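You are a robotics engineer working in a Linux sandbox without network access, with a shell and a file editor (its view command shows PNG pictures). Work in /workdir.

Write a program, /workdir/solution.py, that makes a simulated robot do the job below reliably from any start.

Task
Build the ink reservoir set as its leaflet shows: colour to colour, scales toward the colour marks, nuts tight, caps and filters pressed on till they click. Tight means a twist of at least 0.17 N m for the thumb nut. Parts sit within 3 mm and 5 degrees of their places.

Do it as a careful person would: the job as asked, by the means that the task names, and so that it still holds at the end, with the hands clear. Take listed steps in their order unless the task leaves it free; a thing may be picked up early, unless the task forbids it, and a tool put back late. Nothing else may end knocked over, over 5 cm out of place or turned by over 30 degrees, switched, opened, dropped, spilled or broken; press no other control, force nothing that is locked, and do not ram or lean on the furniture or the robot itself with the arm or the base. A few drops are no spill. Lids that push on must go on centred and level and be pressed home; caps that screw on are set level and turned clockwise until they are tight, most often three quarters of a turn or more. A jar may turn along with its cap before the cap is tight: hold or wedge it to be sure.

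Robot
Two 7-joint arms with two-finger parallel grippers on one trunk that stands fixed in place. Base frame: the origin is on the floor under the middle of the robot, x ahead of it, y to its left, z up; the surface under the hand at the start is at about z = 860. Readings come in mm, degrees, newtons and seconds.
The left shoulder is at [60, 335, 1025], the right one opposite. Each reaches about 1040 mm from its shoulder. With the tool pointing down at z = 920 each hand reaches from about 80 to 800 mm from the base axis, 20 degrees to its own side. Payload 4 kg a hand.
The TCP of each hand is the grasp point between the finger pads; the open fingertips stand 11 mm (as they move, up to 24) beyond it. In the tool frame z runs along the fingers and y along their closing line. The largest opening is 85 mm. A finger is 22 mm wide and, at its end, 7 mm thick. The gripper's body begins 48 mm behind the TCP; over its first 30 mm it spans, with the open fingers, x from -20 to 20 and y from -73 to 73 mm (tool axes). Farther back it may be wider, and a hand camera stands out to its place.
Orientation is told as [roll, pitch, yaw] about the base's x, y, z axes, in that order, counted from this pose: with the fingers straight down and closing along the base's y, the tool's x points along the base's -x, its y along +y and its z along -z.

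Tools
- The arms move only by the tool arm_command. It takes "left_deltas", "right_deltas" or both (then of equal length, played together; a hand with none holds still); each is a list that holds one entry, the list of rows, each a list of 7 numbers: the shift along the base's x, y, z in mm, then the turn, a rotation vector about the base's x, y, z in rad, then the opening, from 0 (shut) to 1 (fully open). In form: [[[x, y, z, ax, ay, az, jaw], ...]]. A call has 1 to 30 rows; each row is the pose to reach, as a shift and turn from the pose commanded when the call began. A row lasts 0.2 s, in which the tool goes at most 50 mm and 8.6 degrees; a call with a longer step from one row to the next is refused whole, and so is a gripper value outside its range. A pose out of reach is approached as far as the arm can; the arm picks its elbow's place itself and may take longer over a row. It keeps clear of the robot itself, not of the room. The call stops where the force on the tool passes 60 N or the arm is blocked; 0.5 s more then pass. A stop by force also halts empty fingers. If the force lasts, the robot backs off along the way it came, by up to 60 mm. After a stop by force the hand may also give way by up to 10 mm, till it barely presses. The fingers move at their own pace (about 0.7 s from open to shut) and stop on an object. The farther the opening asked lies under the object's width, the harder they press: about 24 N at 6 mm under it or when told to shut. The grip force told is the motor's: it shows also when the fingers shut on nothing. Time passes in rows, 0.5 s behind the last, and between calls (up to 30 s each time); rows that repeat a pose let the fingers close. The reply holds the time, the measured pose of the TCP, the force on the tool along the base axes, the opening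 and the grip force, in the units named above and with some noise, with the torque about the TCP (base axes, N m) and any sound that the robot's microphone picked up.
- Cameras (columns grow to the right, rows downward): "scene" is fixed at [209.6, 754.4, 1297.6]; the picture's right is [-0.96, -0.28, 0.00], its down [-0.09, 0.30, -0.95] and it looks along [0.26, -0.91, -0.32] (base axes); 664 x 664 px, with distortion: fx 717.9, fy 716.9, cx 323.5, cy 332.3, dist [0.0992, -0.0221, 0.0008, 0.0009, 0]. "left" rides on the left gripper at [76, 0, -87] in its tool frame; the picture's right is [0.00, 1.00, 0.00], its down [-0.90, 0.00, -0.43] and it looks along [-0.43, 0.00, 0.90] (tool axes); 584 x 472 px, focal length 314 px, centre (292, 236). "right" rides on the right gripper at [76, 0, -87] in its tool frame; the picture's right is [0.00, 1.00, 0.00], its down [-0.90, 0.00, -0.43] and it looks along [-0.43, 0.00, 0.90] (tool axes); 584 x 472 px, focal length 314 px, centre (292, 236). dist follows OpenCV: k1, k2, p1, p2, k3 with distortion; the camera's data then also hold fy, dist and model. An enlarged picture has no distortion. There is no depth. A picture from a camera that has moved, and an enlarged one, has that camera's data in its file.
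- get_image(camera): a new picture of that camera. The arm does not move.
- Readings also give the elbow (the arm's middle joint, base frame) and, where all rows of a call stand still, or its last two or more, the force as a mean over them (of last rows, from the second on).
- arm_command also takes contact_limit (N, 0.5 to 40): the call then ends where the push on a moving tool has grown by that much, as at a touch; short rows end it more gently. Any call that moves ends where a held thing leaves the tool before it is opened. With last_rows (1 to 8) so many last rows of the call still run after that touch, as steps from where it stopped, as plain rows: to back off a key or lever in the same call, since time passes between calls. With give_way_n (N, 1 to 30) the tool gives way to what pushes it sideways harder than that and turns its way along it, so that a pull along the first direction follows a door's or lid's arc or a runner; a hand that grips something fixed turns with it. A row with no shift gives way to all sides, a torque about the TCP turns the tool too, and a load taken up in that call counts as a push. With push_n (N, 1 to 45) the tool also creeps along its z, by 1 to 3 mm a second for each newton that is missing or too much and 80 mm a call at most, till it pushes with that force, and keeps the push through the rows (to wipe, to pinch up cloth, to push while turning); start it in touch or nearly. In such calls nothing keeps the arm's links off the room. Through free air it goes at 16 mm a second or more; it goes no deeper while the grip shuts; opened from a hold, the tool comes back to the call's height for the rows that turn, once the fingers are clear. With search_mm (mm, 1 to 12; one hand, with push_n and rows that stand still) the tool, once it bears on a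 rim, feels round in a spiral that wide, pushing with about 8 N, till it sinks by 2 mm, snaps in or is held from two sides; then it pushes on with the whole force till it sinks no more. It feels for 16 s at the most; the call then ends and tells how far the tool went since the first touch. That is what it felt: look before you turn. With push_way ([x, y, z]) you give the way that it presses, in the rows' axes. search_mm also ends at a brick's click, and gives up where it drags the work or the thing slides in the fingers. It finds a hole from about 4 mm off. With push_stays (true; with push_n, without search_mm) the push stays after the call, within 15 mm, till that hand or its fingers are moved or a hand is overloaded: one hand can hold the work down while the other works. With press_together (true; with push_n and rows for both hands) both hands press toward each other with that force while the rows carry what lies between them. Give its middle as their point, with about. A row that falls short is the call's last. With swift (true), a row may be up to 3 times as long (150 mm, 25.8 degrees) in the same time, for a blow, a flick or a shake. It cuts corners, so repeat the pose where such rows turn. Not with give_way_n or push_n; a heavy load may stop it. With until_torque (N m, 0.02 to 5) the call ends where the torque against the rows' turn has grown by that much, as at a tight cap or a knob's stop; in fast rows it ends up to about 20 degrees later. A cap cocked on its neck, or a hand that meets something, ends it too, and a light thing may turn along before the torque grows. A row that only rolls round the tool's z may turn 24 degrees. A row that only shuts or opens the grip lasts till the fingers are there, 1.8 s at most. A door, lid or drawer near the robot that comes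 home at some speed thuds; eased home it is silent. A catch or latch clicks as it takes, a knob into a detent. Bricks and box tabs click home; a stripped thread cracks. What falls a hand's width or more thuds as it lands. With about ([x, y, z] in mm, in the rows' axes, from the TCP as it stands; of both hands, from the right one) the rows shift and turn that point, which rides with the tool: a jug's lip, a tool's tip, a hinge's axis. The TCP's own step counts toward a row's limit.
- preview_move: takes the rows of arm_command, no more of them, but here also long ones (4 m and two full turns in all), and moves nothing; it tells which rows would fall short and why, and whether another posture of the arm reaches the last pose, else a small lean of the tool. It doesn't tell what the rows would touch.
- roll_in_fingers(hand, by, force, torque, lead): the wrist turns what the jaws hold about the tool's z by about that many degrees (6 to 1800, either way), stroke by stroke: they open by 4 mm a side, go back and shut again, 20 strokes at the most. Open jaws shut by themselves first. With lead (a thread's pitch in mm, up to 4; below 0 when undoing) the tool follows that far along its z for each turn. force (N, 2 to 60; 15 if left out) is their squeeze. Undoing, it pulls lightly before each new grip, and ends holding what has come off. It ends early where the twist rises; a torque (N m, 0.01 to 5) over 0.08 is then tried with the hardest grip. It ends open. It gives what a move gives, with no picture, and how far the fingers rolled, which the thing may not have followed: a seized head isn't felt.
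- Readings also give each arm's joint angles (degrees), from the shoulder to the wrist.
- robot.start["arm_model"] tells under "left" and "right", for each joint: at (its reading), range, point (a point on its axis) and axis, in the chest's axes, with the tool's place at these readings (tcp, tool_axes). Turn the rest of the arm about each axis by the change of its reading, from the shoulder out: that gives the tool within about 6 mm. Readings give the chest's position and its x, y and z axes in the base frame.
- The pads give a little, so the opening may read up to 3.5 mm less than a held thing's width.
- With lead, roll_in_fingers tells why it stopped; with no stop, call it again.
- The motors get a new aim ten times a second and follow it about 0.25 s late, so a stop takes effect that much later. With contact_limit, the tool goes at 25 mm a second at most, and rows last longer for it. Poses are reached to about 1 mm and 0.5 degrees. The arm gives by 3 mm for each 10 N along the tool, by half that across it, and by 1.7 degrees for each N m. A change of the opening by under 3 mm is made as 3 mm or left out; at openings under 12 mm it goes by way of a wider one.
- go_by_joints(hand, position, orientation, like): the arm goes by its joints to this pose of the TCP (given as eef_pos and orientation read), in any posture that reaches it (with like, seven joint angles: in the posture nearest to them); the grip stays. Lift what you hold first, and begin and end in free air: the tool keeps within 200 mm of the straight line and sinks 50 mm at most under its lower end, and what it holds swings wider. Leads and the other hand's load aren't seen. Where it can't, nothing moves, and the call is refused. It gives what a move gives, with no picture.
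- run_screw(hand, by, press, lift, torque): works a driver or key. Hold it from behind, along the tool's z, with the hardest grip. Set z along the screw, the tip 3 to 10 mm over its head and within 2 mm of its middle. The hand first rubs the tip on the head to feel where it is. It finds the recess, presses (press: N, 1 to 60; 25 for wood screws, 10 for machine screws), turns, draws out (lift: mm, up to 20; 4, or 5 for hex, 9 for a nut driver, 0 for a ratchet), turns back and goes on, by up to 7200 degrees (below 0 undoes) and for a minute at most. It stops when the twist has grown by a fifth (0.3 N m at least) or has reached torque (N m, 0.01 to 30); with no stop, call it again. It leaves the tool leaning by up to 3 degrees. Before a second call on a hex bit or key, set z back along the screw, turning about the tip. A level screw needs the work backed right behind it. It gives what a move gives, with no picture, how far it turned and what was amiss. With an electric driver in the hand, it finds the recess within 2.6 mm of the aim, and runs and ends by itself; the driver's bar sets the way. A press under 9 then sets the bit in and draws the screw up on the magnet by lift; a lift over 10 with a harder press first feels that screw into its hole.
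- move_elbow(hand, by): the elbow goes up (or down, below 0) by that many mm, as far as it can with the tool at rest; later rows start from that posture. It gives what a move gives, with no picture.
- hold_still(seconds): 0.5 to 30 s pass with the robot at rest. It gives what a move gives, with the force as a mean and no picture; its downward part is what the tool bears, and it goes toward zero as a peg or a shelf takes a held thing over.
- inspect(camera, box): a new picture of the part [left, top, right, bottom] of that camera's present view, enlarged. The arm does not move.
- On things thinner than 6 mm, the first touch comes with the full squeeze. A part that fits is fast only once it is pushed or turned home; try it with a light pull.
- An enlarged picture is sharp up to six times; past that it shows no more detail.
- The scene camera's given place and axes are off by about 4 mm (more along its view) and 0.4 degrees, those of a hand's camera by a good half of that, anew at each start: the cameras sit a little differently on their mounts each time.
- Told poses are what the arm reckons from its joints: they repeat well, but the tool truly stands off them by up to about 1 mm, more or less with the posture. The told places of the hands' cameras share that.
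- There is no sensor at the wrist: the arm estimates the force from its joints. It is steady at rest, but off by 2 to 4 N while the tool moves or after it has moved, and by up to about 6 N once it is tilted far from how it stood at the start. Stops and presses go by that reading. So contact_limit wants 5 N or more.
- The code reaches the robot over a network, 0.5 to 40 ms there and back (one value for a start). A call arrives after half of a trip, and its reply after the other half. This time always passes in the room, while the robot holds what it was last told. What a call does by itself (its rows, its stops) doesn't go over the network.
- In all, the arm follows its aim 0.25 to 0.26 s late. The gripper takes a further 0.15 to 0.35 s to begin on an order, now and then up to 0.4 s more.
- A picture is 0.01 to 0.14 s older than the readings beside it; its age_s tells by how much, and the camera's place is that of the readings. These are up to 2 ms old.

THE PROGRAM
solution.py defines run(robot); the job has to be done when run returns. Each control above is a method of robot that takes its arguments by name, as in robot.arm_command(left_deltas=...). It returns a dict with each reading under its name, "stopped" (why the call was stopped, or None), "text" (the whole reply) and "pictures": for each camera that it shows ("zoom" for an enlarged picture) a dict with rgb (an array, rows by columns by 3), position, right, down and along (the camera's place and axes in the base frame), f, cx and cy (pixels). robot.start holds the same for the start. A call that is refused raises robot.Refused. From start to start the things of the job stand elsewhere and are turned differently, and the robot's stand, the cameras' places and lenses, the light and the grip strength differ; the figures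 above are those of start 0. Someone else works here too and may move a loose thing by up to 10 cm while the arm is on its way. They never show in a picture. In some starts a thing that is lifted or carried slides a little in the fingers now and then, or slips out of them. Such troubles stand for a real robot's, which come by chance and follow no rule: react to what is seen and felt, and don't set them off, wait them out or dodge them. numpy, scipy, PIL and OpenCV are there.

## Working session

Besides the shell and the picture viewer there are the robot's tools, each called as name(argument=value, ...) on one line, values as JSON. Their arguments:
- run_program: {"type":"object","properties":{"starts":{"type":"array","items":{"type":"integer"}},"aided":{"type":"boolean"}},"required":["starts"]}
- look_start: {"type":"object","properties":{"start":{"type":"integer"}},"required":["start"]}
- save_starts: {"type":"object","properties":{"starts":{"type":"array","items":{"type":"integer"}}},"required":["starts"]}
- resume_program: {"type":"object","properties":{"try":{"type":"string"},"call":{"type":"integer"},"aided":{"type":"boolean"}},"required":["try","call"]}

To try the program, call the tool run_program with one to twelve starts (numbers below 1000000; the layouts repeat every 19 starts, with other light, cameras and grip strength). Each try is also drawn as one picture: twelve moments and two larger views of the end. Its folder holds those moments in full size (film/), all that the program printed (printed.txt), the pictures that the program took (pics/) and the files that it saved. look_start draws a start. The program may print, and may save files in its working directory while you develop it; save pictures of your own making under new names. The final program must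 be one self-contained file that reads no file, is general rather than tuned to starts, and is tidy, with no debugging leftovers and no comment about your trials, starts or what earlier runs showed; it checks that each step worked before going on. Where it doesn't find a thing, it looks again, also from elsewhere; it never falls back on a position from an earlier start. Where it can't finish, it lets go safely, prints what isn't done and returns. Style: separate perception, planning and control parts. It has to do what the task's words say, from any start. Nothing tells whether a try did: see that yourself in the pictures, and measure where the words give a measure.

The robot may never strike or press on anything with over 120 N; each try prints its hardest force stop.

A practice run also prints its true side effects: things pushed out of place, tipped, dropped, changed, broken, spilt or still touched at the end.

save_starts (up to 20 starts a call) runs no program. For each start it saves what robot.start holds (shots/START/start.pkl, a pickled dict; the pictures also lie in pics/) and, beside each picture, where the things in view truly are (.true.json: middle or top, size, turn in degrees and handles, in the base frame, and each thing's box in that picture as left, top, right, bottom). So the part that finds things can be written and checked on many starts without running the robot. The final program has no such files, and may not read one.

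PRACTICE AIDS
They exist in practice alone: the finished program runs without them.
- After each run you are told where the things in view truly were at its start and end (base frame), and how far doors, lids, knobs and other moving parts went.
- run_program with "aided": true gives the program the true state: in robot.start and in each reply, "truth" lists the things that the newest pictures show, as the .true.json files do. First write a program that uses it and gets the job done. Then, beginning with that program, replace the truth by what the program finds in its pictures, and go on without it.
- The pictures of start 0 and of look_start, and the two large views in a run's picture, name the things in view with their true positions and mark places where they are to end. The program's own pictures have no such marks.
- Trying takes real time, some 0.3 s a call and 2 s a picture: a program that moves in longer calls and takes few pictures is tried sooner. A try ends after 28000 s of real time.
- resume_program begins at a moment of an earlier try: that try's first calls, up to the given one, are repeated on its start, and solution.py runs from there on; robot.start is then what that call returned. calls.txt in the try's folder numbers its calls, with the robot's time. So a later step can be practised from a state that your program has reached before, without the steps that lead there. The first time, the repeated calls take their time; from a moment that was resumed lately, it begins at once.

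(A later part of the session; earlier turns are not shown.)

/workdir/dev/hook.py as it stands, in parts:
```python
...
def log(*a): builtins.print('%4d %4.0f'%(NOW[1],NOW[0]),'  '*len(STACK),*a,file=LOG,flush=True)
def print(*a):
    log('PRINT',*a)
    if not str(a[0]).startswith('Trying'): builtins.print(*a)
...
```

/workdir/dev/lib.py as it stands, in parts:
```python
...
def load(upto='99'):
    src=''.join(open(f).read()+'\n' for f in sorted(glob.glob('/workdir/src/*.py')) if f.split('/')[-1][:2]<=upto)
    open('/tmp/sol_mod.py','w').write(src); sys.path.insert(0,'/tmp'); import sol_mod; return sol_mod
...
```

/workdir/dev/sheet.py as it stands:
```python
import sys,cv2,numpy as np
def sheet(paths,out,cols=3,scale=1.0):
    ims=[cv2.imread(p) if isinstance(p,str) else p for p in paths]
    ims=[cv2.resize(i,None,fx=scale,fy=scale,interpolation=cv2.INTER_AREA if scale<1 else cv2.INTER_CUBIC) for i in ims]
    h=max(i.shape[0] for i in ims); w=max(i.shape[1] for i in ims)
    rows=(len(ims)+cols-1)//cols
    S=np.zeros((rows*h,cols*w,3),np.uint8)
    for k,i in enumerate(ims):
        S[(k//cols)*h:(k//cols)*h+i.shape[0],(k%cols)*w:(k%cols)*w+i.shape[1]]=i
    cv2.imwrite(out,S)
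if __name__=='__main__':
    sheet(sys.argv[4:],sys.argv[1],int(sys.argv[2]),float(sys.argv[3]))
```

```bash
cd /workdir; cat src/70_job.py; cat dev/hook.py dev/mk.sh dev/lg.sh dev/sum.sh; free -m; nproc
```

```text
# ======================================================================================
# The job: handling the parts, and the leaflet's steps
# ======================================================================================

class Handler(Bench):
    """Takes parts, carries them and sets them down."""

    def __init__(self, robot):
        super().__init__(robot)
        self.attempts = Counter()

    def plan(self, part, places):
        """A cheap transfer of the part to one of the places that has routes, or None. It varies after failures."""
        found = []
        for plan in islice(transfers(part, places, self.world.scenery(without=[part]), self.arm.side), 12):
            side, held, width = plan.grip
            over_pick = shifted(plan.pick, UP * pick_rise(part, plan.pick, width))
            over_place = shifted(plan.place, UP * hover_height(part.kind))
            if (self.route(side, self.arms[side].pose, over_pick, openings(width)[0])
                    and self.route(side, plan.pick, over_place, width, part, held)):
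                found.append(plan)
            if len(found) > max(self.attempts[part] - 2, 0) % 6:
                break
        return found[-1] if found else None

    def approach(self, part, plan):
        """Goes over the part and looks at it; returns the grip's pose, or None if the plan no longer suits."""
        arm, width, before = self.use(plan.grip.side), plan.grip.width, part.pose
        over = shifted(plan.pick, UP * pick_rise(part, plan.pick, width))
        hidden = view_cost(over, moved(before, UP * part.kind.size[2]), self.world.things(without=[part])) > 1
        if hidden and self.stand_to_see(part.middle, [arm.side], distance=190) and not self.stays(part):
            return None
        arm.set_fingers(min(arm.opening, openings(width)[0]))
        self.travel(arm, over)
        arm.set_fingers(openings(width)[0])
        arm.wait()
        if not hidden and not self.stays(part):
            return None
        pick = displacement(part.kind, before, part.pose) @ plan.pick
        fits = pick_cost(part, arm.side, pick, width, self.world.scenery(without=[part]), slack=0.7) is not None
        return pick if fits else None

    def stays(self, part):
        """Looks at the part and around it; returns whether it is still about where it was."""
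        before = part.pose
        self.check(part)
        self.look_around(known=part)
        return part.pose is not None and difference(part.kind, before, part.pose) < 5

    def take(self, part, grip, pick):
        """Comes straight down on the part and shuts the fingers on it."""
        arm, rise = self.arm, pick_rise(part, pick, grip.width)
        arm.settle(shifted(pick, UP * rise))
        if arm.lower(pick[2, 3], 10) > 1.5:
            arm.rise(pick[2, 3] + rise - arm.pose[2, 3])
            raise Trouble(f"the fingers met something beside the {part}")
        arm.set_fingers(part.kind.squeeze)
        arm.wait()
        part.forget()
        part.grip = grip
        if not self.holds(part):
            arm.set_fingers(openings(grip.width)[0])
            arm.rise(rise)
            part.forget()
            raise Trouble(f"the fingers did not get the {part} right")
        self.see_held(part, lifted=False)

    def holds(self, part):
        return -4 < self.arm.width - part.grip.width < 2.5 and self.arm.grip_force > 1.5

    def see_held(self, part, lifted=True):
        """Notes how the part now sits in the fingers."""
        arm, held = self.arm, part.grip.held
        if not self.holds(part):
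            raise Trouble(f"the {part} has slipped in the fingers")
        middle = moved(arm.pose @ held, UP * part.kind.size[2] / 2)
        view = arm.picture(middle, 0.5 * max(part.kind.size) + 14).among(self.world.things().near(middle, 200))
        sighting = fit_held(view, part, arm.pose, arm.width, lifted)
        if sighting.score > LIKELY:
            part.grip = part.grip._replace(held=sighting.pose)

    def carry(self, part, places, plan=None):
        """Carries the held part to just over one of the places, minding slips; returns its pose when placed."""
        arm = self.arm
        held, place = (plan.grip.held, plan.place) if plan else (None, None)
        for _ in range(6):
            if held is None or difference(part.kind, held, part.grip.held) > 2.5:
                choice = best_place(part, part.grip, places, self.world.scenery(), slack=0.5)
                if choice is None:
                    raise Trouble(f"the {part} cannot be set down as it is held")
                held, place = part.grip.held, choice[1]
            over = shifted(place, UP * hover_height(part.kind))
            route = self.route(arm.side, arm.pose, over, part.grip.width, part, part.grip.held)
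            if route is None:
                raise Trouble(f"there is no way to carry the {part}")
            for waypoint in route:
                arm.follow([waypoint], 26)
                self.see_held(part)
                if difference(part.kind, held, part.grip.held) > 2.5:
                    break
            else:
                return place @ held
        raise Trouble(f"the {part} keeps sliding in the fingers")

    def let_go(self, part):
        """Opens the fingers and rises; the part stays where it is."""
        arm = self.arm
        pose, width = arm.pose @ part.grip.held, part.grip.width
        arm.set_fingers(openings(width)[1])
        part.forget()
        part.pose = pose
        arm.rise(pick_rise(part, arm.pose, width))
        arm.wait()

    def table_places(self, part):
        return resting_places(part, self.world.spare_spots(), self.world.scenery(without=[part]))

    def put_down(self, part, plan=None):
        """Sets the held part down on the table."""
        place = self.carry(part, self.table_places(part), plan) @ inverse(part.grip.held)
        self.arm.settle(shifted(place, UP * hover_height(part.kind)))
        self.arm.lower(place[2, 3] - 0.5, 6)
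        self.let_go(part)
        self.check(part)

    def set_aside(self, part):
        """Moves a loose part to a free spot, nearer to upright if it is not; returns whether there was a way."""
        plan = self.plan(part, self.table_places(part))
        pick = self.approach(part, plan) if plan else None
        if pick is not None:
            self.take(part, plan.grip, pick)
            self.put_down(part, plan)
        return plan is not None

    def free(self, part):
        """Makes a part that cannot go straight to its seat easier to take."""
        neighbours = [(other.shape.at(other.pose).distance(part.middle[None])[0], index, other)
                      for index, other in enumerate(self.world.loose()) if other is not part]
        for other in [part] + [other for gap, _, other in sorted(neighbours) if gap < max(part.kind.size) + 60]:
            if self.set_aside(other):
                return
        self.look_again(part)
        raise Trouble(f"there is no way to take the {part}")

    def look_again(self, part):
        if self.stand_to_see(part.middle, avoid=[look.view.eye for look in part.looks], distance=220):
            self.look_around()
            if part.pose is not None:
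                self.check(part)

    def recover(self):
        """Frees the hand after a step that failed."""
        arm = self.arm
        for part in self.world.parts:
            if part.grip and arm.width > 4 and arm.grip_force > 1.5:
                self.put_down(part)
            elif part.grip:
                part.forget()
                self.last_seen[part] = np.r_[arm.pose[:2, 3], self.world.carrier[2, 3]]


class Builder(Handler):
    """Goes through the leaflet."""

    STAGES = ((SEAL, INKS), (RESERVOIR, INKS), (BAR, (0,)), (NUT, (0, 1)), (CAP, INKS), (FILTER, INKS))
    ATTEMPTS = 30

    def candidates(self, kind, slot):
        """The parts that may go to this slot; if one is there already, that one alone."""
        parts = [part for part in self.world.of_kind(kind) if part.paint == slot or part.paint not in INKS]
        return [part for part in parts if part.slot == slot] or [part for part in parts if not part.fitted]

    def undone(self):
        """For each stage in turn, its kind and the slots still to be done."""
        stages = [(kind, [slot for slot in slots if not any(part.fast for part in self.candidates(kind, slot))])
                  for kind, slots in self.STAGES]
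        return [(kind, slots) for kind, slots in stages if slots]

    def build(self):
        while self.undone():
            kind, slots = self.undone()[0]
            self.attempts[kind] += 1
            if self.attempts[kind] > self.ATTEMPTS:
                raise Trouble(f"a {kind.name} will not go to its place")
            try:
                self.recover()
                self.advance(kind, slots)
            except Trouble as trouble:
                print(f"Trying again: {trouble}.")

    def choose(self, kind, slots):
        """The part and slot to do next, with the transfer if there is one."""
        def pairs():
            return [(part, slot) for slot in slots for part in self.candidates(kind, slot) if part.pose is not None]

        if not pairs():
            wanted = self.candidates(kind, slots[0])[0]
            self.survey([wanted], self.last_seen.get(wanted))
        if not pairs():
            raise Trouble(f"a {kind.name} is not to be found")
        for part, slot in pairs():
            if self.sits(part, slot):
                return part, slot, None
        options = []
        for part, slot in sorted(pairs(), key=lambda pair: self.attempts[pair[0]]):
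            if all(part is not tried for _, tried, _, _ in options):
                places = seat_places(kind, self.world.seat(kind, slot))
                plan = self.plan(part, places) if lean(part.pose) < 40 else None
                options.append(((plan.cost if plan else 1e3) + 3 * self.attempts[part], part, slot, plan))
                if options[-1][0] < (6 if kind.round else 1.5):
                    break
        return min(options, key=lambda option: option[0])[1:]

    def advance(self, kind, slots):
        """Fits one more part of this kind, or clears the way for that."""
        part, slot, plan = self.choose(kind, slots)
        self.attempts[part] += 1
        self.last_seen[part] = part.middle
        if not self.sits(part, slot):
            if plan is None:
                return self.free(part)
            pick = self.approach(part, plan)
            if pick is None:
                return
            self.take(part, plan.grip, pick)
            self.insert(part, slot, self.carry(part, seat_places(kind, self.world.seat(kind, slot)), plan))
        part.slot = slot
        if kind is NUT:
            self.tighten(part)
        elif kind.clicks and not part.fast:
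            self.press(part)
        part.fast = True

    def sits(self, part, slot):
        """Whether the part is on its seat, home or not."""
        error = inverse(self.world.seat(part.kind, slot)) @ part.pose
        play = THREAD if part.kind is NUT else 0
        error[2, 3] -= np.clip(error[2, 3], -play, 0)
        return difference(part.kind, np.eye(4), error) < 3

    def align(self, part, slot):
        """Looks at what the part goes on; returns the motion by which that lies off its noted place."""
        arm, world = self.arm, self.world
        seat = world.seat(part.kind, slot)
        owner = world.reservoir(slot) if part.kind in (CAP, FILTER) else None
        shape, pose = (owner.shape, owner.pose) if owner else (carrier_shape(), world.carrier)
        others = world.things(without=[owner or "carrier"]) + part.shape.at(arm.pose @ part.grip.held)
        view = arm.picture(moved(seat, UP * part.kind.entry), 45 if owner or part.kind is NUT else 75).among(others)
        fit = fit_shape([view], shape, pose, (1.5, 1.5, 0.1, 0, 0, 0.1))
        if fit.support < 0.25:
            return np.eye(4)
        if owner:
            owner.pose = fit.pose
        else:
            world.move_carrier(fit.pose)
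        return fit.pose @ inverse(pose)

    def insert(self, part, slot, goal):
        """Sets the held part on its seat from just above it, and lets go."""
        arm, kind = self.arm, part.kind
        for _ in range(3):
            goal = self.align(part, slot) @ goal
            place = goal @ inverse(part.grip.held)
            arm.settle(shifted(place, UP * (kind.entry + 4)))
            clicks, level = arm.clicks, place[2, 3]
            if arm.lower(level - 0.5, min(kind.push, 10)) > 3:
                arm.push(kind.push, search=2 if kind is NUT else 3)
            if arm.pose[2, 3] < level + 2.5 or arm.clicks > clicks:
                if kind.clicks and arm.clicks == clicks:
                    arm.push(kind.push, 2)
                self.let_go(part)
                part.fast = kind.clicks and arm.clicks > clicks
                return self.confirm(part, slot)
            arm.rise(level + hover_height(kind) - arm.pose[2, 3])
            arm.wait()
            self.see_held(part)
        raise Trouble(f"the {part} does not go on")

    def confirm(self, part, slot, sunk=0.0):
        """Checks by eye that the part is on its seat, or `sunk` millimetres down its thread."""
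        seat, eyes = self.world.seat(part.kind, slot) @ frame(-UP * sunk), []
        expected = displacement(part.kind, part.pose, seat) @ part.pose if part.pose is not None else seat
        for _ in range(3):
            part.pose = expected
            sighting = see_seated(self.close_look(part), part)
            if sighting.score > LIKELY:
                part.pose = sighting.pose
                if self.sits(part, slot):
                    return
            eyes.append(self.arm.eye)
            self.stand_to_see(moved(seat, UP * part.kind.size[2]), avoid=eyes, distance=200)
        self.last_seen[part], part.slot, part.fast = part.middle, None, False
        self.check(part)
        raise Trouble(f"the {part} is not on its seat")

    def press(self, part):
        """Presses a cap or a filter home with the shut fingertips."""
        scenery, options = self.world.scenery(without=[part]), []
        for cost, grip in pressing_grips(part.kind):
            choice = best_place(part, grip, seat_places(part.kind, part.pose), scenery)
            options += [(cost + choice[0] + (grip.side != self.arm.side), grip.side, choice[1])] if choice else []
        if not options:
            raise Trouble(f"the {part} cannot be pressed")
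        _, side, pose = min(options, key=lambda option: option[0])
        arm = self.use(side)
        arm.set_fingers(0.0)
        self.travel(arm, shifted(pose, UP * 15))
        arm.settle(shifted(pose, UP * 8))
        touched = arm.lower(pose[2, 3] - 4, 8) > 0.5
        if touched:
            arm.push(FIRM_PUSH, 3)
        arm.rise(25)
        arm.set_fingers(openings(part.kind.size[0])[0])
        self.confirm(part, part.slot)
        if not touched:
            raise Trouble(f"the fingertips missed the {part}")

    def tighten(self, nut):
        """Runs a nut down its stud stroke by stroke, and on until it holds against the hardest grip."""
        home = self.world.seat(NUT, nut.slot) @ frame(-UP * THREAD)
        strokes = screw_strokes(home, self.world.scenery(without=[nut]), self.arm.side)
        if not strokes:
            raise Trouble("a nut cannot be reached")
        stroke = strokes[0]
        self.surround(nut, stroke)
        needed = 360 * (max(nut.pose[2, 3] - home[2, 3], 0) / PITCH + 1.2)
        for turned in np.arange(0, needed + 720, stroke.arc):
            resisted = self.turn(nut, stroke, home[2, 3], testing=turned >= needed - stroke.arc)
            if resisted:
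                break
            self.arm.twist(nut.pose[:3, 3], stroke.arc)
        self.arm.rise(22)
        self.arm.wait()
        self.confirm(nut, nut.slot, THREAD)
        if not resisted:
            raise Trouble("a nut does not come tight")

    def surround(self, nut, stroke):
        """Brings the open fingers down round a nut that sits on its stud."""
        arm = self.use(stroke.side)
        arm.set_fingers(STROKE_OPENING)
        self.travel(arm, shifted(stroke.start(nut), UP * 22))
        arm.wait()
        sighting = see_seated(self.close_look(nut), nut)
        if sighting.score > LIKELY:
            nut.pose = frame([*sighting.pose[:2, 3], nut.pose[2, 3]])
        arm.settle(shifted(stroke.start(nut), UP * 20))
        if arm.lower(stroke.start(nut)[2, 3], 10) > 1.5:
            raise Trouble("the fingers met something beside a nut")

    def turn(self, nut, stroke, floor, testing):
        """One stroke on the nut, ending with open fingers; if `testing`, tells whether it felt tight."""
        arm, centre = self.arm, nut.pose[:3, 3]
        sink = np.clip(centre[2] - floor, 0, PITCH * stroke.arc / 360)
        arm.settle(stroke.start(nut))
        try:
            arm.set_fingers(0.0)
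            if abs(arm.width - NUT.size[0]) > 2.5:
                raise Trouble("the fingers did not get a nut right")
            left = arm.twist(centre, -stroke.arc, sink, TIGHT_TWIST if testing else None)
            if left:
                arm.twist(centre, left)
        finally:
            arm.set_fingers(STROKE_OPENING)
        nut.pose = shifted(nut.pose, -UP * sink)
        return bool(left)

    def finish(self):
        for side in SIDES:
            try:
                self.recover()
                self.park(side)
            except Trouble as trouble:
                print(f"Could not withdraw: {trouble}.")


def run(robot):
    builder = Builder(robot)
    try:
        builder.get_to_know()
        builder.build()
    except Trouble as trouble:
        print(f"Giving up: {trouble}.")
    builder.finish()
    for kind, slots in builder.undone():
        print(f"Not done: {len(slots)} x {kind.name}.")
import pickle,time,traceback,functools,builtins,os
LOG=open('log.txt','w'); T0=time.time(); NOW=[0.,0]; TRUTH={}; RECS=[]; STACK=[]; STATE={}; JOINTS=[]
def log(*a): builtins.print('%4d %4.0f'%(NOW[1],NOW[0]),'  '*len(STACK),*a,file=LOG,flush=True)
def print(*a):
    log('PRINT',*a)
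    if not str(a[0]).startswith('Trying'): builtins.print(*a)
def fmt(v):
    if isinstance(v,Sighting): return 'S%.2f %s'%(v.score,fmt(v.pose))
    if isinstance(v,Fit): return 'F%.2f %s'%(v.support,fmt(v.pose))
    if isinstance(v,Transfer): return 'T%.1f %s held%s pick%s place%s'%(v.cost,v.grip.side,fmt(v.grip.held),coordinates(v.grip.side,v.pick).round().astype(int).tolist(),coordinates(v.grip.side,v.place).round().astype(int).tolist())
    if isinstance(v,np.ndarray) and v.shape==(4,4): return '%s^%.1f'%(v[:3,3].round(1).tolist(),min(lean(v),180-lean(v)))
    if isinstance(v,np.ndarray): return str(v.round(1).tolist())
    if isinstance(v,(float,np.floating)): return '%.1f'%v
    if isinstance(v,str): return v[:50]
    if isinstance(v,Kind): return v.name
    if isinstance(v,(Part,str,int,bool,np.bool_)) or v is None: return str(v)
    if isinstance(v,(list,tuple)) and len(v)<4 and not hasattr(v,'_fields'): return '['+','.join(map(fmt,v))+']'
    return '.'
class Spy:
    def __init__(s,r): s.r=r; s.start=r.start; s.Refused=r.Refused
    def __getattr__(s,n):
        f=getattr(s.r,n)
        def g(**k):
            reply=f(**k); NOW[1]+=1; NOW[0]=reply.get('time_s',NOW[0]); STATE['reply']=reply
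            if reply.get('truth'): STATE['truth']=reply['truth']
            for sd in SIDES:
                if sd+'_joint angles' in reply and sd+'_deltas' in k:
                    j=reply[sd+'_joint angles']; JOINTS.append((NOW[1],sd,j,reply[sd+'_eef_pos'],reply[sd+'_orientation']))
            for l in reply['text'].splitlines():
                if l.startswith('heard') or 'short' in l or 'reach' in l: log('TXT',l[:160])
            if reply.get('stopped') and 'changed by as much' not in reply['stopped']: log('STOP',reply['stopped'].split('; the comm')[0][:140])
            return reply
        return g
def terr(part,pose=None):
    pose=part.pose if pose is None else pose
    ts=[t for t in STATE.get('truth',[]) if t['name']==str(part)]
    if pose is None or not ts: return ''
    c=np.concatenate(part.shape.at(pose).corners()); m=(c.min(0)+c.max(0))/2
    t=min(ts,key=lambda t:np.linalg.norm(m-t['centre'])); e=m-t['centre']
    return 'err%s tilt%s%s'%(e.round(1).tolist(),t['tilt'],' BAD' if np.abs(e).max()>3.2 else '')
def wrap(owner,name,enter=False,after=None):
    f=getattr(owner,name) if owner else globals()[name]
    def g(*a,**k):
        t=time.time(); args=' '.join(x for x in map(fmt,a[:2] if name in('fit_held','identify') else a) if x!='.')
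        if enter: log('>',name,args)
        STACK.append(name)
        try: r=f(*a,**k)
        finally: STACK.pop()
        extra=after(a,r) if after else ''
        if not enter: log(name,args,'->',fmt(r),extra,'(%.1fs)'%(time.time()-t) if time.time()-t>3 else '')
        return r
    setattr(owner,name,g) if owner else globals().__setitem__(name,g)
for n in 'advance put_down set_aside free survey tighten press'.split(): wrap(Builder,n,True)
wrap(Builder,'plan'); wrap(Builder,'align'); wrap(Builder,'calibrate')
wrap(Builder,'check',after=lambda a,r:'%s n%d %s #%d'%(fmt(a[1].pose),len(a[1].looks),terr(a[1]),len(RECS)-1))
wrap(Builder,'identify',after=lambda a,r:' '.join('%s %s %s'%(p,fmt(p.pose),terr(p)) for p in a[2] if p.pose is not None)+' #%d'%(len(RECS)-1))
wrap(None,'fit_held',after=lambda a,r:'%s w%.1f #%d'%(terr(a[1],a[2]@r.pose),STATE['B'].arm.width,len(RECS)-1))
wrap(None,'see_seated',after=lambda a,r:'%s #%d'%(terr(a[1],r.pose),len(RECS)-1))
wrap(Builder,'turn',after=lambda a,r:'%s arc%d at%s'%(a[2].side,a[2].arc,fmt(a[0].arm.pose)))
for n in 'lower push'.split(): wrap(Arm,n,after=lambda a,r:'at%s w%.1f F%s T%s'%(fmt(a[0].pose),a[0].width,STATE['reply'][a[0].side+'_wrist_force'][2],STATE['reply'][a[0].side+'_ft_torque'][2]))
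_pic=Arm.picture
def pic(self,*a):
    v=_pic(self,*a); B=STATE['B']
    im=cv2.imencode('.jpg',np.clip(v.image/self.gains,0,255).round().astype(np.uint8)[:,:,::-1],[cv2.IMWRITE_JPEG_QUALITY,96,cv2.IMWRITE_JPEG_SAMPLING_FACTOR,cv2.IMWRITE_JPEG_SAMPLING_FACTOR_444])[1]
    RECS.append(dict(side=self.side,args=a,jpg=im,gains=self.gains,camera=v.camera,focal=v.focal,centre=v.centre,tool=self.pose,width=self.width,stack=list(STACK),truth=STATE.get('truth'),call=NOW[1],
        carrier=B.world.carrier,tray=B.world.tray,bays=B.world.bays,parts=[(p.pose,p.grip and tuple(p.grip),p.slot,p.fast) for p in B.world.parts])); return v
Arm.picture=pic
_init=Builder.__init__
def init(self,robot): STATE['B']=self; _init(self,robot)
Builder.__init__=init
SNAPS={}
_recover=Builder.recover
def recover(self):
    W=self.world
    SNAPS[NOW[1]]=pickle.dumps(dict(carrier=W.carrier,tray=W.tray,bays=W.bays,parts=[(p.pose,p.grip and tuple(p.grip),p.slot,p.fast) for p in W.parts],
        arms={s:(a.opening,a.mount,a.bias,a.gains) for s,a in self.arms.items()},side=self.arm.side,parked=self.parked))
    _recover(self)
Builder.recover=recover
def restore(self):
    d=pickle.loads(RESUME); W=self.world=World(d['carrier']); W.tray=d['tray']; W.bays=d['bays']
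    for p,(pose,grip,slot,fast) in zip(W.parts,d['parts']): p.pose,p.grip,p.slot,p.fast=pose,grip and Grip(*grip),slot,fast
    for s,a in self.arms.items(): a.opening,a.mount,a.bias,a.gains=d['arms'][s]; a._read(a.robot.start)
    self.arm=self.arms[d['side']]; self.parked=d['parked']
if 'RESUME' in globals(): Builder.get_to_know=restore
_run=run
def run(robot):
    try: _run(Spy(robot))
    except Exception: log(traceback.format_exc()); builtins.print('CRASH',traceback.format_exc()[-600:])
    log('END real %.0f s'%(time.time()-T0))
    pickle.dump(JOINTS,open('joints.pkl','wb'))
    log('JOINTS',[(sd,np.array([j[2] for j in JOINTS if j[1]==sd]+[[0]*7]).min(0).round().tolist(),np.array([j[2] for j in JOINTS if j[1]==sd]+[[0]*7]).max(0).round().tolist()) for sd in SIDES])
    pickle.dump(RECS,open('log.pkl','wb')); pickle.dump(SNAPS,open('snaps.pkl','wb'))
#!/bin/bash
# usage: mk.sh [hook]
cd /workdir
python3 - "$@" <<'PY'
import sys,glob
src='\n\n'.join(open(f).read().strip('\n')+'\n' for f in sorted(glob.glob('src/*.py')))
if len(sys.argv)>3:
    import pickle; src+='\nRESUME=%r\n'%pickle.load(open('runs/%03d_start%s/snaps.pkl'%(int(sys.argv[2].split('.')[0]),sys.argv[2].split('.')[1]),'rb'))[int(sys.argv[3])]
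if len(sys.argv)>1: src+='\n\n'+open('dev/'+sys.argv[1]+'.py').read()
open('solution.py','w').write(src); compile(src,'solution.py','exec')
PY
#!/bin/bash
# lg.sh run [from [to]] : condensed log
f=/workdir/runs/$(printf %03d ${1%.*})_start${1#*.}/log.txt
awk -v a=${2:-0} -v b=${3:-99999} '($1>=a && $1<=b) || $1 !~ /^[0-9]+$/' $f | grep -Ev "(identify|check|fit_held|see_seated) .*->" --color=never > /tmp/_a; 
awk -v a=${2:-0} -v b=${3:-99999} '($1>=a && $1<=b) || $1 !~ /^[0-9]+$/' $f | awk '!/(identify|check|fit_held|see_seated|align|calibrate) / || /BAD|S0\.[0-4]|False None/' | sed -E 's/^ *([0-9]+) +[0-9]+ +/\1 /; s/held\[[^]]*\]\^//; s/\.0([],^ ])/\1/g; s/, /,/g' | cut -c1-170
#!/bin/bash
# sum.sh RUN : per-start digest
for d in /workdir/runs/$(printf %03d $1)_start*; do echo "== ${d##*/} $(grep -h ' END ' $d/log.txt | tr -s ' ') adv=$(grep -c '> advance' $d/log.txt) surv=$(grep -c '> survey' $d/log.txt) aside=$(grep -c '> set_aside' $d/log.txt) press=$(grep -c '> press' $d/log.txt)"; grep -h -E "PRINT|STOP|TXT" $d/log.txt | grep -v "heard: snap$" | grep -v "twist\|torque" | sed -E 's/^ *[0-9]+ +[0-9]+ +//' | cut -c1-110 | sort | uniq -c | sort -rn | head -${2:-6}; done
               total        used        free      shared  buff/cache   available
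Mem:            3984         370        3286          13         563        3613
Swap:              0           0           0
2
```

```bash
cd /workdir; dev/lg.sh 25.3 | grep -n -m1 "not on its seat"; dev/lg.sh 25.3 | awk '/advance vent filter/{c++} c>=1' | head -50
```

```text
167:895 PRINT Trying again: the black vent filter is not on its seat.
843 > advance vent filter
843 plan black vent filter -> T0.3 left 10 pick[493,-8,898,135,10,0] place[622,28,984,134,10,0]  
853 lower 897.9 10 -> -0.9 at[492.5,-8.3,897]^9.9 w26.4 F0.1 T0.15 
867 lower 983.3 10 -> 6.2 at[622.8,26.7,989.5]^10.3 w17.9 F7.6 T0.12 
868 STOP stopped in row 5 (left hand): it sank and bears again,or is held from two sides
868 push 17 -> None at[623,26,983.7]^11.5 w17.9 F1.4 T0.1 (17.6s)
869 push 17 2 -> None at[623.6,25.9,982.2]^12.1 w17.9 F16.7 T0.05 (4.4s)
873 > press black vent filter
880 lower 992.3 8 -> 5.4 at[625.3,25.8,997.7]^1 w17.3 F6.9 T0.21 
881 push 30 3 -> None at[625.9,25.7,997.9]^1.9 w17.3 F29.3 T0.16 (5.4s)
884 see_seated black vent filter -> S0.28 [628.2,25.3,951.7]^0 err[15.2,-16.7,1.6] tilt93 BAD #217 
889 see_seated black vent filter -> S0.22 [623.9,23.2,951.7]^0 err[10.9,-18.8,1.6] tilt93 BAD #218 
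892 see_seated black vent filter -> S0.36 [623.4,23.3,951.7]^0 err[10.4,-18.7,1.6] tilt93 BAD #219 
895 check black vent filter -> False None n0  #220 
895 PRINT Trying again: the black vent filter is not on its seat.
895 > advance vent filter
895 plan blue vent filter -> T1 right 10 pick[643,-330,898,-210,10,0] place[623,-23,984,-211,10,0]  
911 lower 897.9 10 -> -0.2 at[642.4,-328.7,897.7]^10 w27.2 F-0.7 T0.53 
927 lower 981.2 10 -> 3.4 at[626.3,-30.8,984.6]^10.2 w17.6 F3.5 T0.3 
928 push 17 -> None at[627.5,-31.5,984]^10 w17.6 F4.5 T0.26 (28.1s)
929 TXT heard: snap
929 push 17 2 -> None at[628,-31.1,983.1]^10.4 w17.6 F17.1 T0.3 (4.2s)
933 > advance vent filter [black,pink,yellow]
933 plan pink vent filter -> T0.5 right 10 pick[449,-297,898,-30,10,0] place[627,-79,983,-60,10,0]  
944 lower 899.6 10 -> 0.1 at[450.1,-296.8,899.7]^9.7 w26.4 F-0.8 T0.46 
961 lower 984 10 -> 2.4 at[621.7,-72.7,986.4]^10.1 w17.6 F2.6 T0.4 
962 TXT heard: snap
962 push 17 2 -> None at[621.7,-72.9,985.4]^10.7 w17.6 F16.6 T0.42 (4.2s)
966 > advance vent filter [black,yellow]
966 plan yellow vent filter -> T0.3 right 10 pick[477,-297,898,-150,10,0] place[621,-127,983,-150,10,0]  
979 lower 897.9 10 -> -0.3 at[477.4,-297.9,897.6]^9.9 w26.4 F0.2 T0.52 
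992 lower 982.2 10 -> 7.5 at[623.7,-126,989.7]^10.5 w17.6 F7 T0.43 
993 TXT heard: snap
993 STOP stopped in row 5 (right hand): it sank and bears again,or is held from two sides
993 push 17 -> None at[621.1,-127,982.8]^10.7 w17.6 F-2.1 T0.42 (5.8s)
997 > advance vent filter [black]
997 > survey [black vent filter] [624.8,25.6,961.7]
1240 PRINT Trying again: a vent filter is not to be found.
1240 > advance vent filter [black]
1240 > survey [black vent filter] [624.8,25.6,961.7]
1392 identify [656.3,-88.2,874.8] -> None black vent filter [657,-82.6,871.3]^79.6 err[39.1,-118.6,-85.9] tilt93 BAD #517 
1392 > free black vent filter
1392 > set_aside black vent filter
1392 plan black vent filter -> None  
1396 check black vent filter -> True [625.2,-73.9,874.3]^84.7 n1 err[27.2,-110.1,-84.3] tilt93 BAD #519 
1397 check black vent filter -> True [625.4,-74.4,875.2]^87.6 n1 err[27.4,-110.4,-84.1] tilt93 BAD #520 
1397 PRINT Trying again: there is no way to take the black vent filter.
1397 > advance vent filter [black]
1397 > free black vent filter
1397 > set_aside black vent filter
```

```bash
cd /workdir; cat dev/lib.py dev/v.py; ls runs/025_start3; ls runs/025_start6 runs/025_start11; tail -3 runs/025_start6/log.txt runs/025_start11/log.txt | cut -c1-200
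```

```text
import glob,pickle,sys,numpy as np,cv2
sys.path.insert(0,'/workdir/dev')
from sheet import sheet
def load(upto='99'):
    src=''.join(open(f).read()+'\n' for f in sorted(glob.glob('/workdir/src/*.py')) if f.split('/')[-1][:2]<=upto)
    open('/tmp/sol_mod.py','w').write(src); sys.path.insert(0,'/tmp'); import sol_mod; return sol_mod
def mkview(S,p,mount=np.eye(4),hand=None):
    cam=np.eye(4); cam[:3,:3]=S.Rotation.from_matrix(np.stack([p['right'],p['down'],p['along']],1)).as_matrix(); cam[:3,3]=p['position']
    return S.View(cv2.GaussianBlur(p['rgb'].astype(np.float32),(0,0),0.7),cam@mount,p['f'],(p['cx']-.5,p['cy']-.5),hand or S.NOTHING)
def draw(S,view,shape,others=None,im=None,col=(0,255,0),spacing=1.):
    if im is None: im=np.clip(view.image[:,:,::-1],0,255).astype(np.uint8).copy()
    _,px,_=view.among(others or S.NOTHING).outline(shape,spacing)
    for u in px: cv2.circle(im,tuple(np.round(u*16).astype(int)),12,col,-1,cv2.LINE_AA,4)
    return im
def recview(S,r):
    tool=r['tool']
    return S.View(r['image'].astype(np.float32)*r['gains'],r['camera'],r['focal'],r['centre'],S.finger_shape(int(round(max(r['width'],0)))).at(tool))
def show(L,idx,cols=4,scale=.5,out='/tmp/a.png'):
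    ims=[]
    for i in idx:
        im=L[i]['image'][:,:,::-1].copy(); cv2.putText(im,str(i),(5,40),0,1.3,(0,255,0),3); ims.append(im)
    sheet(ims,out,cols,scale)
def rundir(run):
    a=str(run).split('.')+['0']; return '/workdir/runs/%03d_start%s'%(int(a[0]),a[1])
def recs(run):
    L=pickle.load(open(rundir(run)+'/log.pkl','rb'))
    class R(dict):
        def __missing__(s,k):
            s['image']=cv2.imdecode(s['jpg'],1)[:,:,::-1].copy(); return s['image']
    return [R(r) for r in L]
def recworld(S,r):
    W=S.World(r['carrier']); W.tray=r['tray']; W.bays=r['bays']
    for p,(pose,grip,slot,fast) in zip(W.parts,r['parts']): p.pose,p.grip,p.slot,p.fast=pose,grip and S.Grip(*grip),slot,fast
    return W
def mkbuilder(S,W):
    class A: pass
    B=S.Builder.__new__(S.Builder); B.world=W; B.arms={}; B.attempts=S.Counter(); B.last_seen={}
    for s in S.SIDES:
        a=A(); a.side=s; a.pose=S.tool_pose((360,470*S.SIDES[s],1100),100*S.SIDES[s]); B.arms[s]=a; B.arm=a
    return B
# v.py run cols scale [o] idx...   (o: overlay the world model)
import sys; sys.path.insert(0,'/workdir/dev')
from lib import *
L=recs(sys.argv[1]); a=sys.argv[4:]; over='o' in a; ims=[]
if over: S=load('40')
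for i in [int(x) for x in a if x!='o']:
    r=L[i]; im=r['image'][:,:,::-1].copy()
    if over:
        W=recworld(S,r); v=recview(S,r); sh=W.things()
        for p in W.parts:
            if p.grip: sh=sh+p.shape.at(r['tool']@p.grip.held)
        draw(S,v,sh,im=im,spacing=2.)
    cv2.putText(im,str(i),(5,40),0,1.3,(0,255,255),3); ims.append(im)
sheet(ims,'/tmp/a.png',int(sys.argv[2]),float(sys.argv[3]))
calls.txt
film
film.png
joints.pkl
log.pkl
log.txt
pics
printed.txt
snaps.pkl
solution.py
runs/025_start11:
calls.txt
film
film.png
log.txt
pics
printed.txt
solution.py

runs/025_start6:
log.txt
pics
printed.txt
solution.pytail: option used in invalid context -- 3
```

```bash
cd /workdir; dev/lg.sh 25.3 >/dev/null; awk '$1>=843 && $1<=895' runs/025_start3/log.txt | cut -c1-190; python3 dev/v.py 25.3 4 0.6 o 212 213 214 215 216 217 218 219; for s in 6 11 12 15 16; do tail -n 2 runs/025_start$s/log.txt | cut -c1-160; done
```

```text
 843 1625    see_seated black filler cap -> S0.74 [588.5, 26.1, 942.6]^0.0 err[0.5, 0.1, -0.5] tilt0 #208 
 843 1625  > advance vent filter
 843 1625    plan black vent filter -> T0.3 left held[-1.4, 0.0, 32.2]^10.0 pick[493, -8, 898, 135, 10, 0] place[622, 28, 984, 134, 10, 0]  
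 849 1634    check black vent filter -> True [495.6, -10.6, 866.0]^0.0 n3 err[0.6, 0.4, -0.1] tilt0 #209 
 853 1640    lower 897.9 10 -> -0.9 at[492.5, -8.3, 897.0]^9.9 w26.4 F0.1 T0.15 
 856 1642    fit_held black vent filter -> S0.70 [-2.2, -0.6, 32.0]^10.0 err[0.2, 0.9, -1.1] tilt0 w17.9 #211 
 858 1645    fit_held black vent filter -> S0.71 [-2.2, -0.8, 32.0]^10.0 err[0.2, 1.2, -1.0] tilt0 w17.9 #212 
 860 1648    fit_held black vent filter -> S0.73 [-2.3, -0.2, 32.5]^10.0 err[0.4, 0.8, -1.7] tilt0 w17.9 #213 
 862 1650    fit_held black vent filter -> S0.72 [-2.2, -0.4, 32.2]^10.0 err[0.1, 0.6, -1.4] tilt0 w17.9 #214 
 863 1650    align black vent filter black -> [-0.5, 0.8, -0.0]^0.0  
 867 1656    lower 983.3 10 -> 6.2 at[622.8, 26.7, 989.5]^10.3 w17.9 F7.6 T0.12 
 868 1668      STOP stopped in row 5 (left hand): it sank and bears again, or is held from two sides
 868 1668    push 17 -> None at[623.0, 26.0, 983.7]^11.5 w17.9 F1.4 T0.1 (17.6s)
 869 1670    push 17 2 -> None at[623.6, 25.9, 982.2]^12.1 w17.9 F16.7 T0.05 (4.4s)
 873 1674    see_seated black vent filter -> S0.79 [625.4, 25.6, 952.0]^0.0 err[0.3, 0.6, -1.1] tilt0 #216 
 873 1674    > press black vent filter
 880 1683      lower 992.3 8 -> 5.4 at[625.3, 25.8, 997.7]^1.0 w17.3 F6.9 T0.21 
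 881 1687      push 30.0 3 -> None at[625.9, 25.7, 997.9]^1.9 w17.3 F29.3 T0.16 (5.4s)
 884 1690      see_seated black vent filter -> S0.28 [628.2, 25.3, 951.7]^0.0 err[15.2, -16.7, 1.6] tilt93 BAD #217 
 889 1696      see_seated black vent filter -> S0.22 [623.9, 23.2, 951.7]^0.0 err[10.9, -18.8, 1.6] tilt93 BAD #218 
 892 1700      see_seated black vent filter -> S0.36 [623.4, 23.3, 951.7]^0.0 err[10.4, -18.7, 1.6] tilt93 BAD #219 
 895 1705      check black vent filter -> False None n0  #220 
 895 1705  PRINT Trying again: the black vent filter is not on its seat.
 895 1705  > advance vent filter
 895 1705    plan blue vent filter -> T1.0 right held[-1.4, -0.0, 32.2]^10.0 pick[643, -330, 898, -210, 10, 0] place[623, -23, 984, -211, 10, 0]  
  91  103    identify [490.3, 280.6, 875.0] -> None  #55 
  92  103    identify [696.8, 239.5, 875.0] -> None  #56 
  91  109    check port seal -> True [542.5, 159.9, 866.1]^0.0 n2 err[0.5, 0.9, 0.0] tilt0 #53 
  92  109    check port seal -> True [687.4, 29.1, 860.1]^0.0 n2 err[0.4, 0.1, 0.0] tilt0 #54 
  85  115    identify [561.2, 108.6, 905.9] -> None yellow reservoir [553.8, 115.8, 865.5]^0.0 err[-2.2, 0.8, -0.6] tilt0 #43 (8.3s)
  86  115    identify [528.9, 28.9, 905.9] -> None blue reservoir [524.2, 29.1, 865.5]^0.0 err[-1.8, 1.1, -0.6] tilt0 #44 (9.8s)
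 117  158    see_seated port seal -> S0.93 [602.9, 25.7, 871.1]^0.0 err[-1.1, 0.7, 0.1] tilt0 #57 
 117  158  > advance port seal [blue,pink,yellow]
  88  115    identify [628.1, 78.2, 906.3] -> None blue reservoir [632.1, 79.1, 865.9]^0.0 err[2.1, 1.1, -0.1] tilt0 #44 (6.8s)
  89  115    identify [761.8, 182.1, 906.3] -> None  #45 (553.3s)
```

View /tmp/a.png

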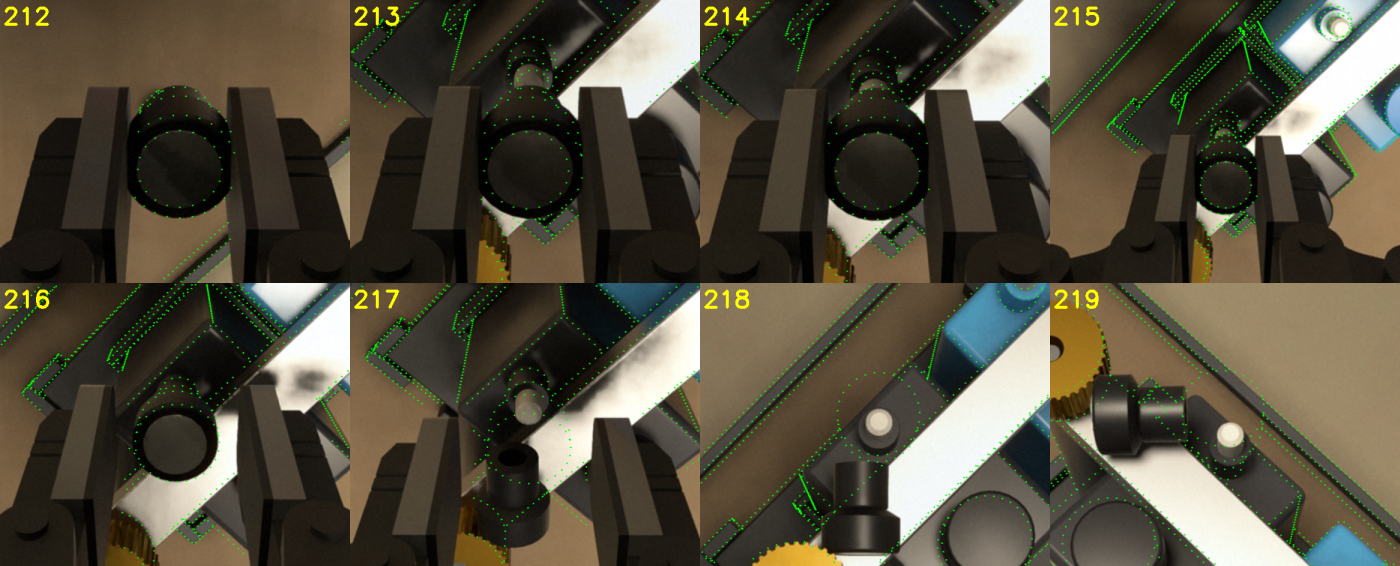

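```bash
cd /workdir; sed -n 868,886p runs/025_start3/calls.txt | cut -c1-260; python3 - <<'E'
import pickle
J=pickle.load(open('/workdir/runs/025_start3/joints.pkl','rb'))
for j in J:
    if 866<=j[0]<=884: print(j[0],j[1],j[3],j[4])
E
grep -h -A3 "> press" runs/02[345]_start*/log.txt | grep -E "lower|push" | cut -c1-140
```

```text
868 1667.5 s arm_command
869 1670.2 s arm_command
870 1672.5 s arm_command
871 1673.6 s arm_command
872 1674.5 s arm_command
873 1674.6 s inspect
874 1676.2 s arm_command
875 1677.1 s arm_command
876 1678.3 s arm_command
877 1679.4 s arm_command
878 1680.5 s arm_command
879 1681.6 s arm_command
880 1683.3 s arm_command
881 1687.0 s arm_command
882 1688.3 s arm_command
883 1689.6 s arm_command
884 1689.8 s inspect
885 1691.2 s arm_command
886 1692.9 s arm_command
866 left [622.5, 27.0, 994.5] [0.0, 10.2, 133.9]
867 left [622.8, 26.7, 989.5] [-0.3, 10.3, 133.9]
868 left [623.0, 26.0, 983.7] [-1.3, 11.4, 133.6]
869 left [623.6, 25.9, 982.2] [-1.6, 12.0, 133.6]
870 left [623.4, 26.4, 983.9] [-1.6, 12.1, 133.6]
871 left [622.8, 25.8, 990.7] [-1.2, 11.5, 133.6]
872 left [623.2, 25.7, 991.3] [-1.2, 11.5, 133.6]
874 left [623.2, 25.7, 991.3] [-1.2, 11.5, 133.6]
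875 left [623.7, 26.1, 1014.9] [-1.3, 11.3, 133.7]
876 left [624.8, 25.1, 1011.6] [0.0, -0.1, 133.8]
877 left [625.7, 25.8, 1004.6] [0.0, -0.1, 133.8]
878 left [625.5, 25.7, 1003.6] [0.0, -0.1, 133.8]
879 left [624.6, 25.1, 1004.9] [0.0, -0.1, 133.8]
880 left [625.3, 25.8, 997.7] [-0.6, 0.8, 133.9]
881 left [625.9, 25.7, 997.9] [-0.9, 1.7, 133.9]
882 left [624.6, 25.0, 998.0] [-0.3, 0.4, 133.8]
883 left [624.7, 25.3, 998.0] [-0.3, 0.4, 133.8]
 880 1683      lower 992.3 8 -> 5.4 at[625.3, 25.8, 997.7]^1.0 w17.3 F6.9 T0.21 
 881 1687      push 30.0 3 -> None at[625.9, 25.7, 997.9]^1.9 w17.3 F29.3 T0.16 (5.4s)
```

```bash
cd /workdir; python3 - <<'E'
import pickle,re
for s in (3,5,18):
  J={j[0]:j for j in pickle.load(open('/workdir/runs/025_start%d/joints.pkl'%s,'rb'))}
  for l in open('/workdir/runs/025_start%d/log.txt'%s):
    if ' push ' in l and s<=5:
        n=int(l.split()[0]); print(s,n,re.sub(r'.*push','',l.strip())[:70],[ (k-n,round(J[k][3][2],1)) for k in range(n-1,n+5) if k in J])
E
ls runs/025_start3/pics | head -5; grep -n "text\|TXT" runs/025_start3/log.txt | sed -n 1,20p
```

```text
3 158  12 -> None at[604.1, -28.3, 894.0]^0.5 w17.3 F2.1 T0.33 (7.3s) [(-1, 901.1), (0, 894.0), (1, 893.9), (2, 912.1), (3, 911.5)]
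3 732  17 2 -> None at[586.8, -74.9, 969.6]^3.8 w20.8 F17.4 T0.24 (4.1s) [(-1, 971.3), (0, 969.6), (1, 969.2), (2, 980.2), (3, 980.1)]
3 764  17 2 -> None at[587.5, -124.5, 970.0]^3.9 w20.8 F16.9 T0.33 (4.2s) [(-1, 971.4), (0, 970.0), (1, 969.0), (2, 980.9), (3, 981.0)]
3 838  17 -> None at[585.4, 25.5, 976.8]^8.7 w20.8 F1.5 T0.11 (8.4s) [(-1, 983.1), (0, 976.8), (1, 975.2), (2, 975.3), (3, 977.6), (4, 977.3)]
3 839  17 2 -> None at[585.1, 25.3, 975.2]^8.2 w20.8 F17.0 T0.19 (5.3s) [(-1, 976.8), (0, 975.2), (1, 975.3), (2, 977.6), (3, 977.3)]
3 868  17 -> None at[623.0, 26.0, 983.7]^11.5 w17.9 F1.4 T0.1 (17.6s) [(-1, 989.5), (0, 983.7), (1, 982.2), (2, 983.9), (3, 990.7), (4, 991.3)]
3 869  17 2 -> None at[623.6, 25.9, 982.2]^12.1 w17.9 F16.7 T0.05 (4.4s) [(-1, 983.7), (0, 982.2), (1, 983.9), (2, 990.7), (3, 991.3)]
3 881  30.0 3 -> None at[625.9, 25.7, 997.9]^1.9 w17.3 F29.3 T0.16 (5.4s) [(-1, 997.7), (0, 997.9), (1, 998.0), (2, 998.0), (4, 1013.9)]
3 928  17 -> None at[627.5, -31.5, 984.0]^10.0 w17.6 F4.5 T0.26 (28.1s) [(-1, 984.6), (0, 984.0), (1, 983.1), (2, 982.9), (3, 995.1), (4, 994.6)]
3 929  17 2 -> None at[628.0, -31.1, 983.1]^10.4 w17.6 F17.1 T0.3 (4.2s) [(-1, 984.0), (0, 983.1), (1, 982.9), (2, 995.1), (3, 994.6)]
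3 962  17 2 -> None at[621.7, -72.9, 985.4]^10.7 w17.6 F16.6 T0.42 (4.2s) [(-1, 986.4), (0, 985.4), (1, 984.9), (2, 994.0), (3, 994.0)]
3 993  17 -> None at[621.1, -127.0, 982.8]^10.7 w17.6 F-2.1 T0.42 (5.8s) [(-1, 989.7), (0, 982.8), (1, 982.8), (2, 1007.8), (3, 1007.3)]
5 681  17 2 -> None at[583.7, 24.9, 969.2]^3.9 w20.8 F17.5 T0.05 (4.0s) [(-1, 971.3), (0, 969.2), (1, 968.6), (2, 979.4), (3, 979.6)]
5 711  17 2 -> None at[585.3, -25.7, 970.0]^3.7 w20.8 F16.8 T-0.02 (3.8s) [(-1, 971.3), (0, 970.0), (1, 969.7), (2, 980.0), (3, 979.8)]
5 741  17 2 -> None at[584.8, -125.5, 970.5]^3.9 w20.8 F16.6 T0.18 (4.2s) [(-1, 972.1), (0, 970.5), (1, 970.7), (2, 980.5), (3, 980.2)]
5 770  17 2 -> None at[583.2, -75.2, 974.9]^0.5 w20.8 F16.9 T0.06 (4.7s) [(-1, 976.0), (0, 974.9), (1, 975.2), (2, 980.2), (3, 979.8)]
5 798  17 2 -> None at[619.2, 27.0, 983.2]^10.6 w18.0 F16.6 T-0.03 (3.6s) [(-1, 984.7), (0, 983.2), (1, 983.3), (2, 994.4), (3, 994.2)]
5 828  17 2 -> None at[624.4, -32.8, 984.0]^3.3 w17.6 F17.3 T-0.1 (4.0s) [(-1, 985.6), (0, 984.0), (1, 984.5), (2, 992.7), (3, 992.8)]
5 856  17 2 -> None at[621.0, -74.8, 986.8]^1.0 w17.6 F15.0 T0.05 (3.8s) [(-1, 988.2), (0, 986.8), (1, 986.8), (2, 995.3), (3, 995.5)]
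5 891  17 -> None at[623.4, -125.0, 985.0]^7.1 w17.6 F1.2 T-0.08 (8.7s) [(-1, 992.2), (0, 985.0), (1, 984.9), (2, 1011.7), (3, 1011.4)]
000_left.json
000_left.png
000_right.json
000_right.png
000_scene.json
251: 732 1413      TXT heard: snap
268: 764 1458      TXT heard: snap
281: 793 1500      TXT heard: snap
318: 839 1621      TXT heard: snap
360: 929 1773      TXT heard: snap
375: 962 1823      TXT heard: snap
390: 993 1862      TXT heard: snap
```

```bash
cd /workdir; grep -rh "the comm" runs/*/printed.txt runs/*/log.txt 2>/dev/null | sed -E 's/[0-9.]+/N/g' | cut -c1-420 | sort | uniq -c | sort -rn | head -8; ls dev; grep -rh -i "push" runs/*/printed.txt 2>/dev/null | sed -E 's/[0-9.]+/N/g' | cut -c1-300 | sort | uniq -c | sort -rn | head -8
```

```text
      6  N  N        STOP stopped in row N (right hand): the force on the tool changed by as much as was asked; the commanded pose now lies on the row's line, as far 
      2 touch r N [N, -N, N] [N, -N, -N] F [N, -N, N] Tz -N w N N ["stopped in row N (right hand): the force on the tool changed by as much as was asked; the commanded pose now lies on the row's line, as far along as the tool got"]
      2  N  N        STOP stopped in row N (right hand): it sank and bears again, or is held from two sides; the commanded pose is now the measured one
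      2  N  N        STOP stopped in row N (left hand): the force on the tool changed by as much as was asked; the commanded pose now lies on the row's line, as far a
      1 touch right t N [N, -N, N] [-N, N, N] F [N, N, N] T [-N, N, -N] w N N q [-N, N, -N, N, N, N, N] stopped in row N (right hand): the force on the tool changed by as much as was asked; the commanded pose now lies on the row's line, as far along as the tool got ["stopped in row N (right hand): the force on the tool changed by as much as was asked; the commanded pose now lies on the row's line, as far along as the tool go
      1 touch right t N [N, -N, N] [-N, N, N] F [-N, -N, N] T [-N, -N, N] w N N q [-N, N, -N, N, N, N, N] stopped in row N (right hand): the force on the tool changed by as much as was asked; the commanded pose now lies on the row's line, as far along as the tool got ["stopped in row N (right hand): the force on the tool changed by as much as was asked; the commanded pose now lies on the row's line, as far along as the tool 
      1 touch r N [N, N, N] [-N, N, -N] F [-N, N, N] Tz N w N N ['stopped in row N (right hand): the held thing left the tool; the commanded pose is now the measured one']
      1 touch r N [N, -N, N] [N, N, -N] F [N, N, N] Tz -N w N N ["stopped in row N (right hand): the force on the tool changed by as much as was asked; the commanded pose now lies on the row's line, as far along as the tool got"]
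ba.py
base.py
colstat.py
dims.py
e1.py
e10.py
e2.py
e3.py
e4.py
e5.py
e6.py
e7.py
e8.py
e9.py
hook.py
hook_seal.py
hook_survey.py
lg.sh
lib.py
logsheet.py
m1.py
m2.py
m3.py
m4.py
mk.sh
ortho.py
sheet.py
show.py
sum.sh
t_carrier.py
t_check.py
t_dim.py
t_held.py
t_loc.py
t_nut.py
t_slip.py
v.py
vv.py
      1 push right t N [N, -N, N] [-N, N, N] F [N, -N, N] T [N, N, -N] w N N q [-N, N, -N, N, N, N, N] None []
```

```bash
cd /workdir; cp solution.py /tmp/solution_025.py; cat > solution.py <<'E'
import numpy as np
def run(robot):
    def cmd(name,rows,jaw=0.0,**k):
        r=robot.arm_command(right_deltas=[[[*map(float,x),0,0,0,jaw] for x in rows]],**k)
        print(name,r['time_s'],r['right_eef_pos'],r['right_wrist_force'],r['stopped'],[l for l in r['text'].splitlines() if ':' not in l[:24] or 'comm' in l or 'push' in l]); return r
    cmd('go',[[-100*i/8,0,-245*i/8] for i in range(1,9)])
    for trial in range(3):
        cmd('lower',[[0,0,-2.5*i] for i in range(1,20)],contact_limit=10)
        cmd('push',[[0,0,0]]*10,push_n=17,**({'push_way':[0,0,-1]} if trial!=1 else {}))
        if trial==2: cmd('wait',[[0,0,0]])
        cmd('rise',[[0,0,25*i/3] for i in range(1,4)])
        cmd('wait',[[0,0,0]])
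        cmd('rise',[[0,0,5*i/3] for i in range(1,4)])
E
```

```text
(no output)
```

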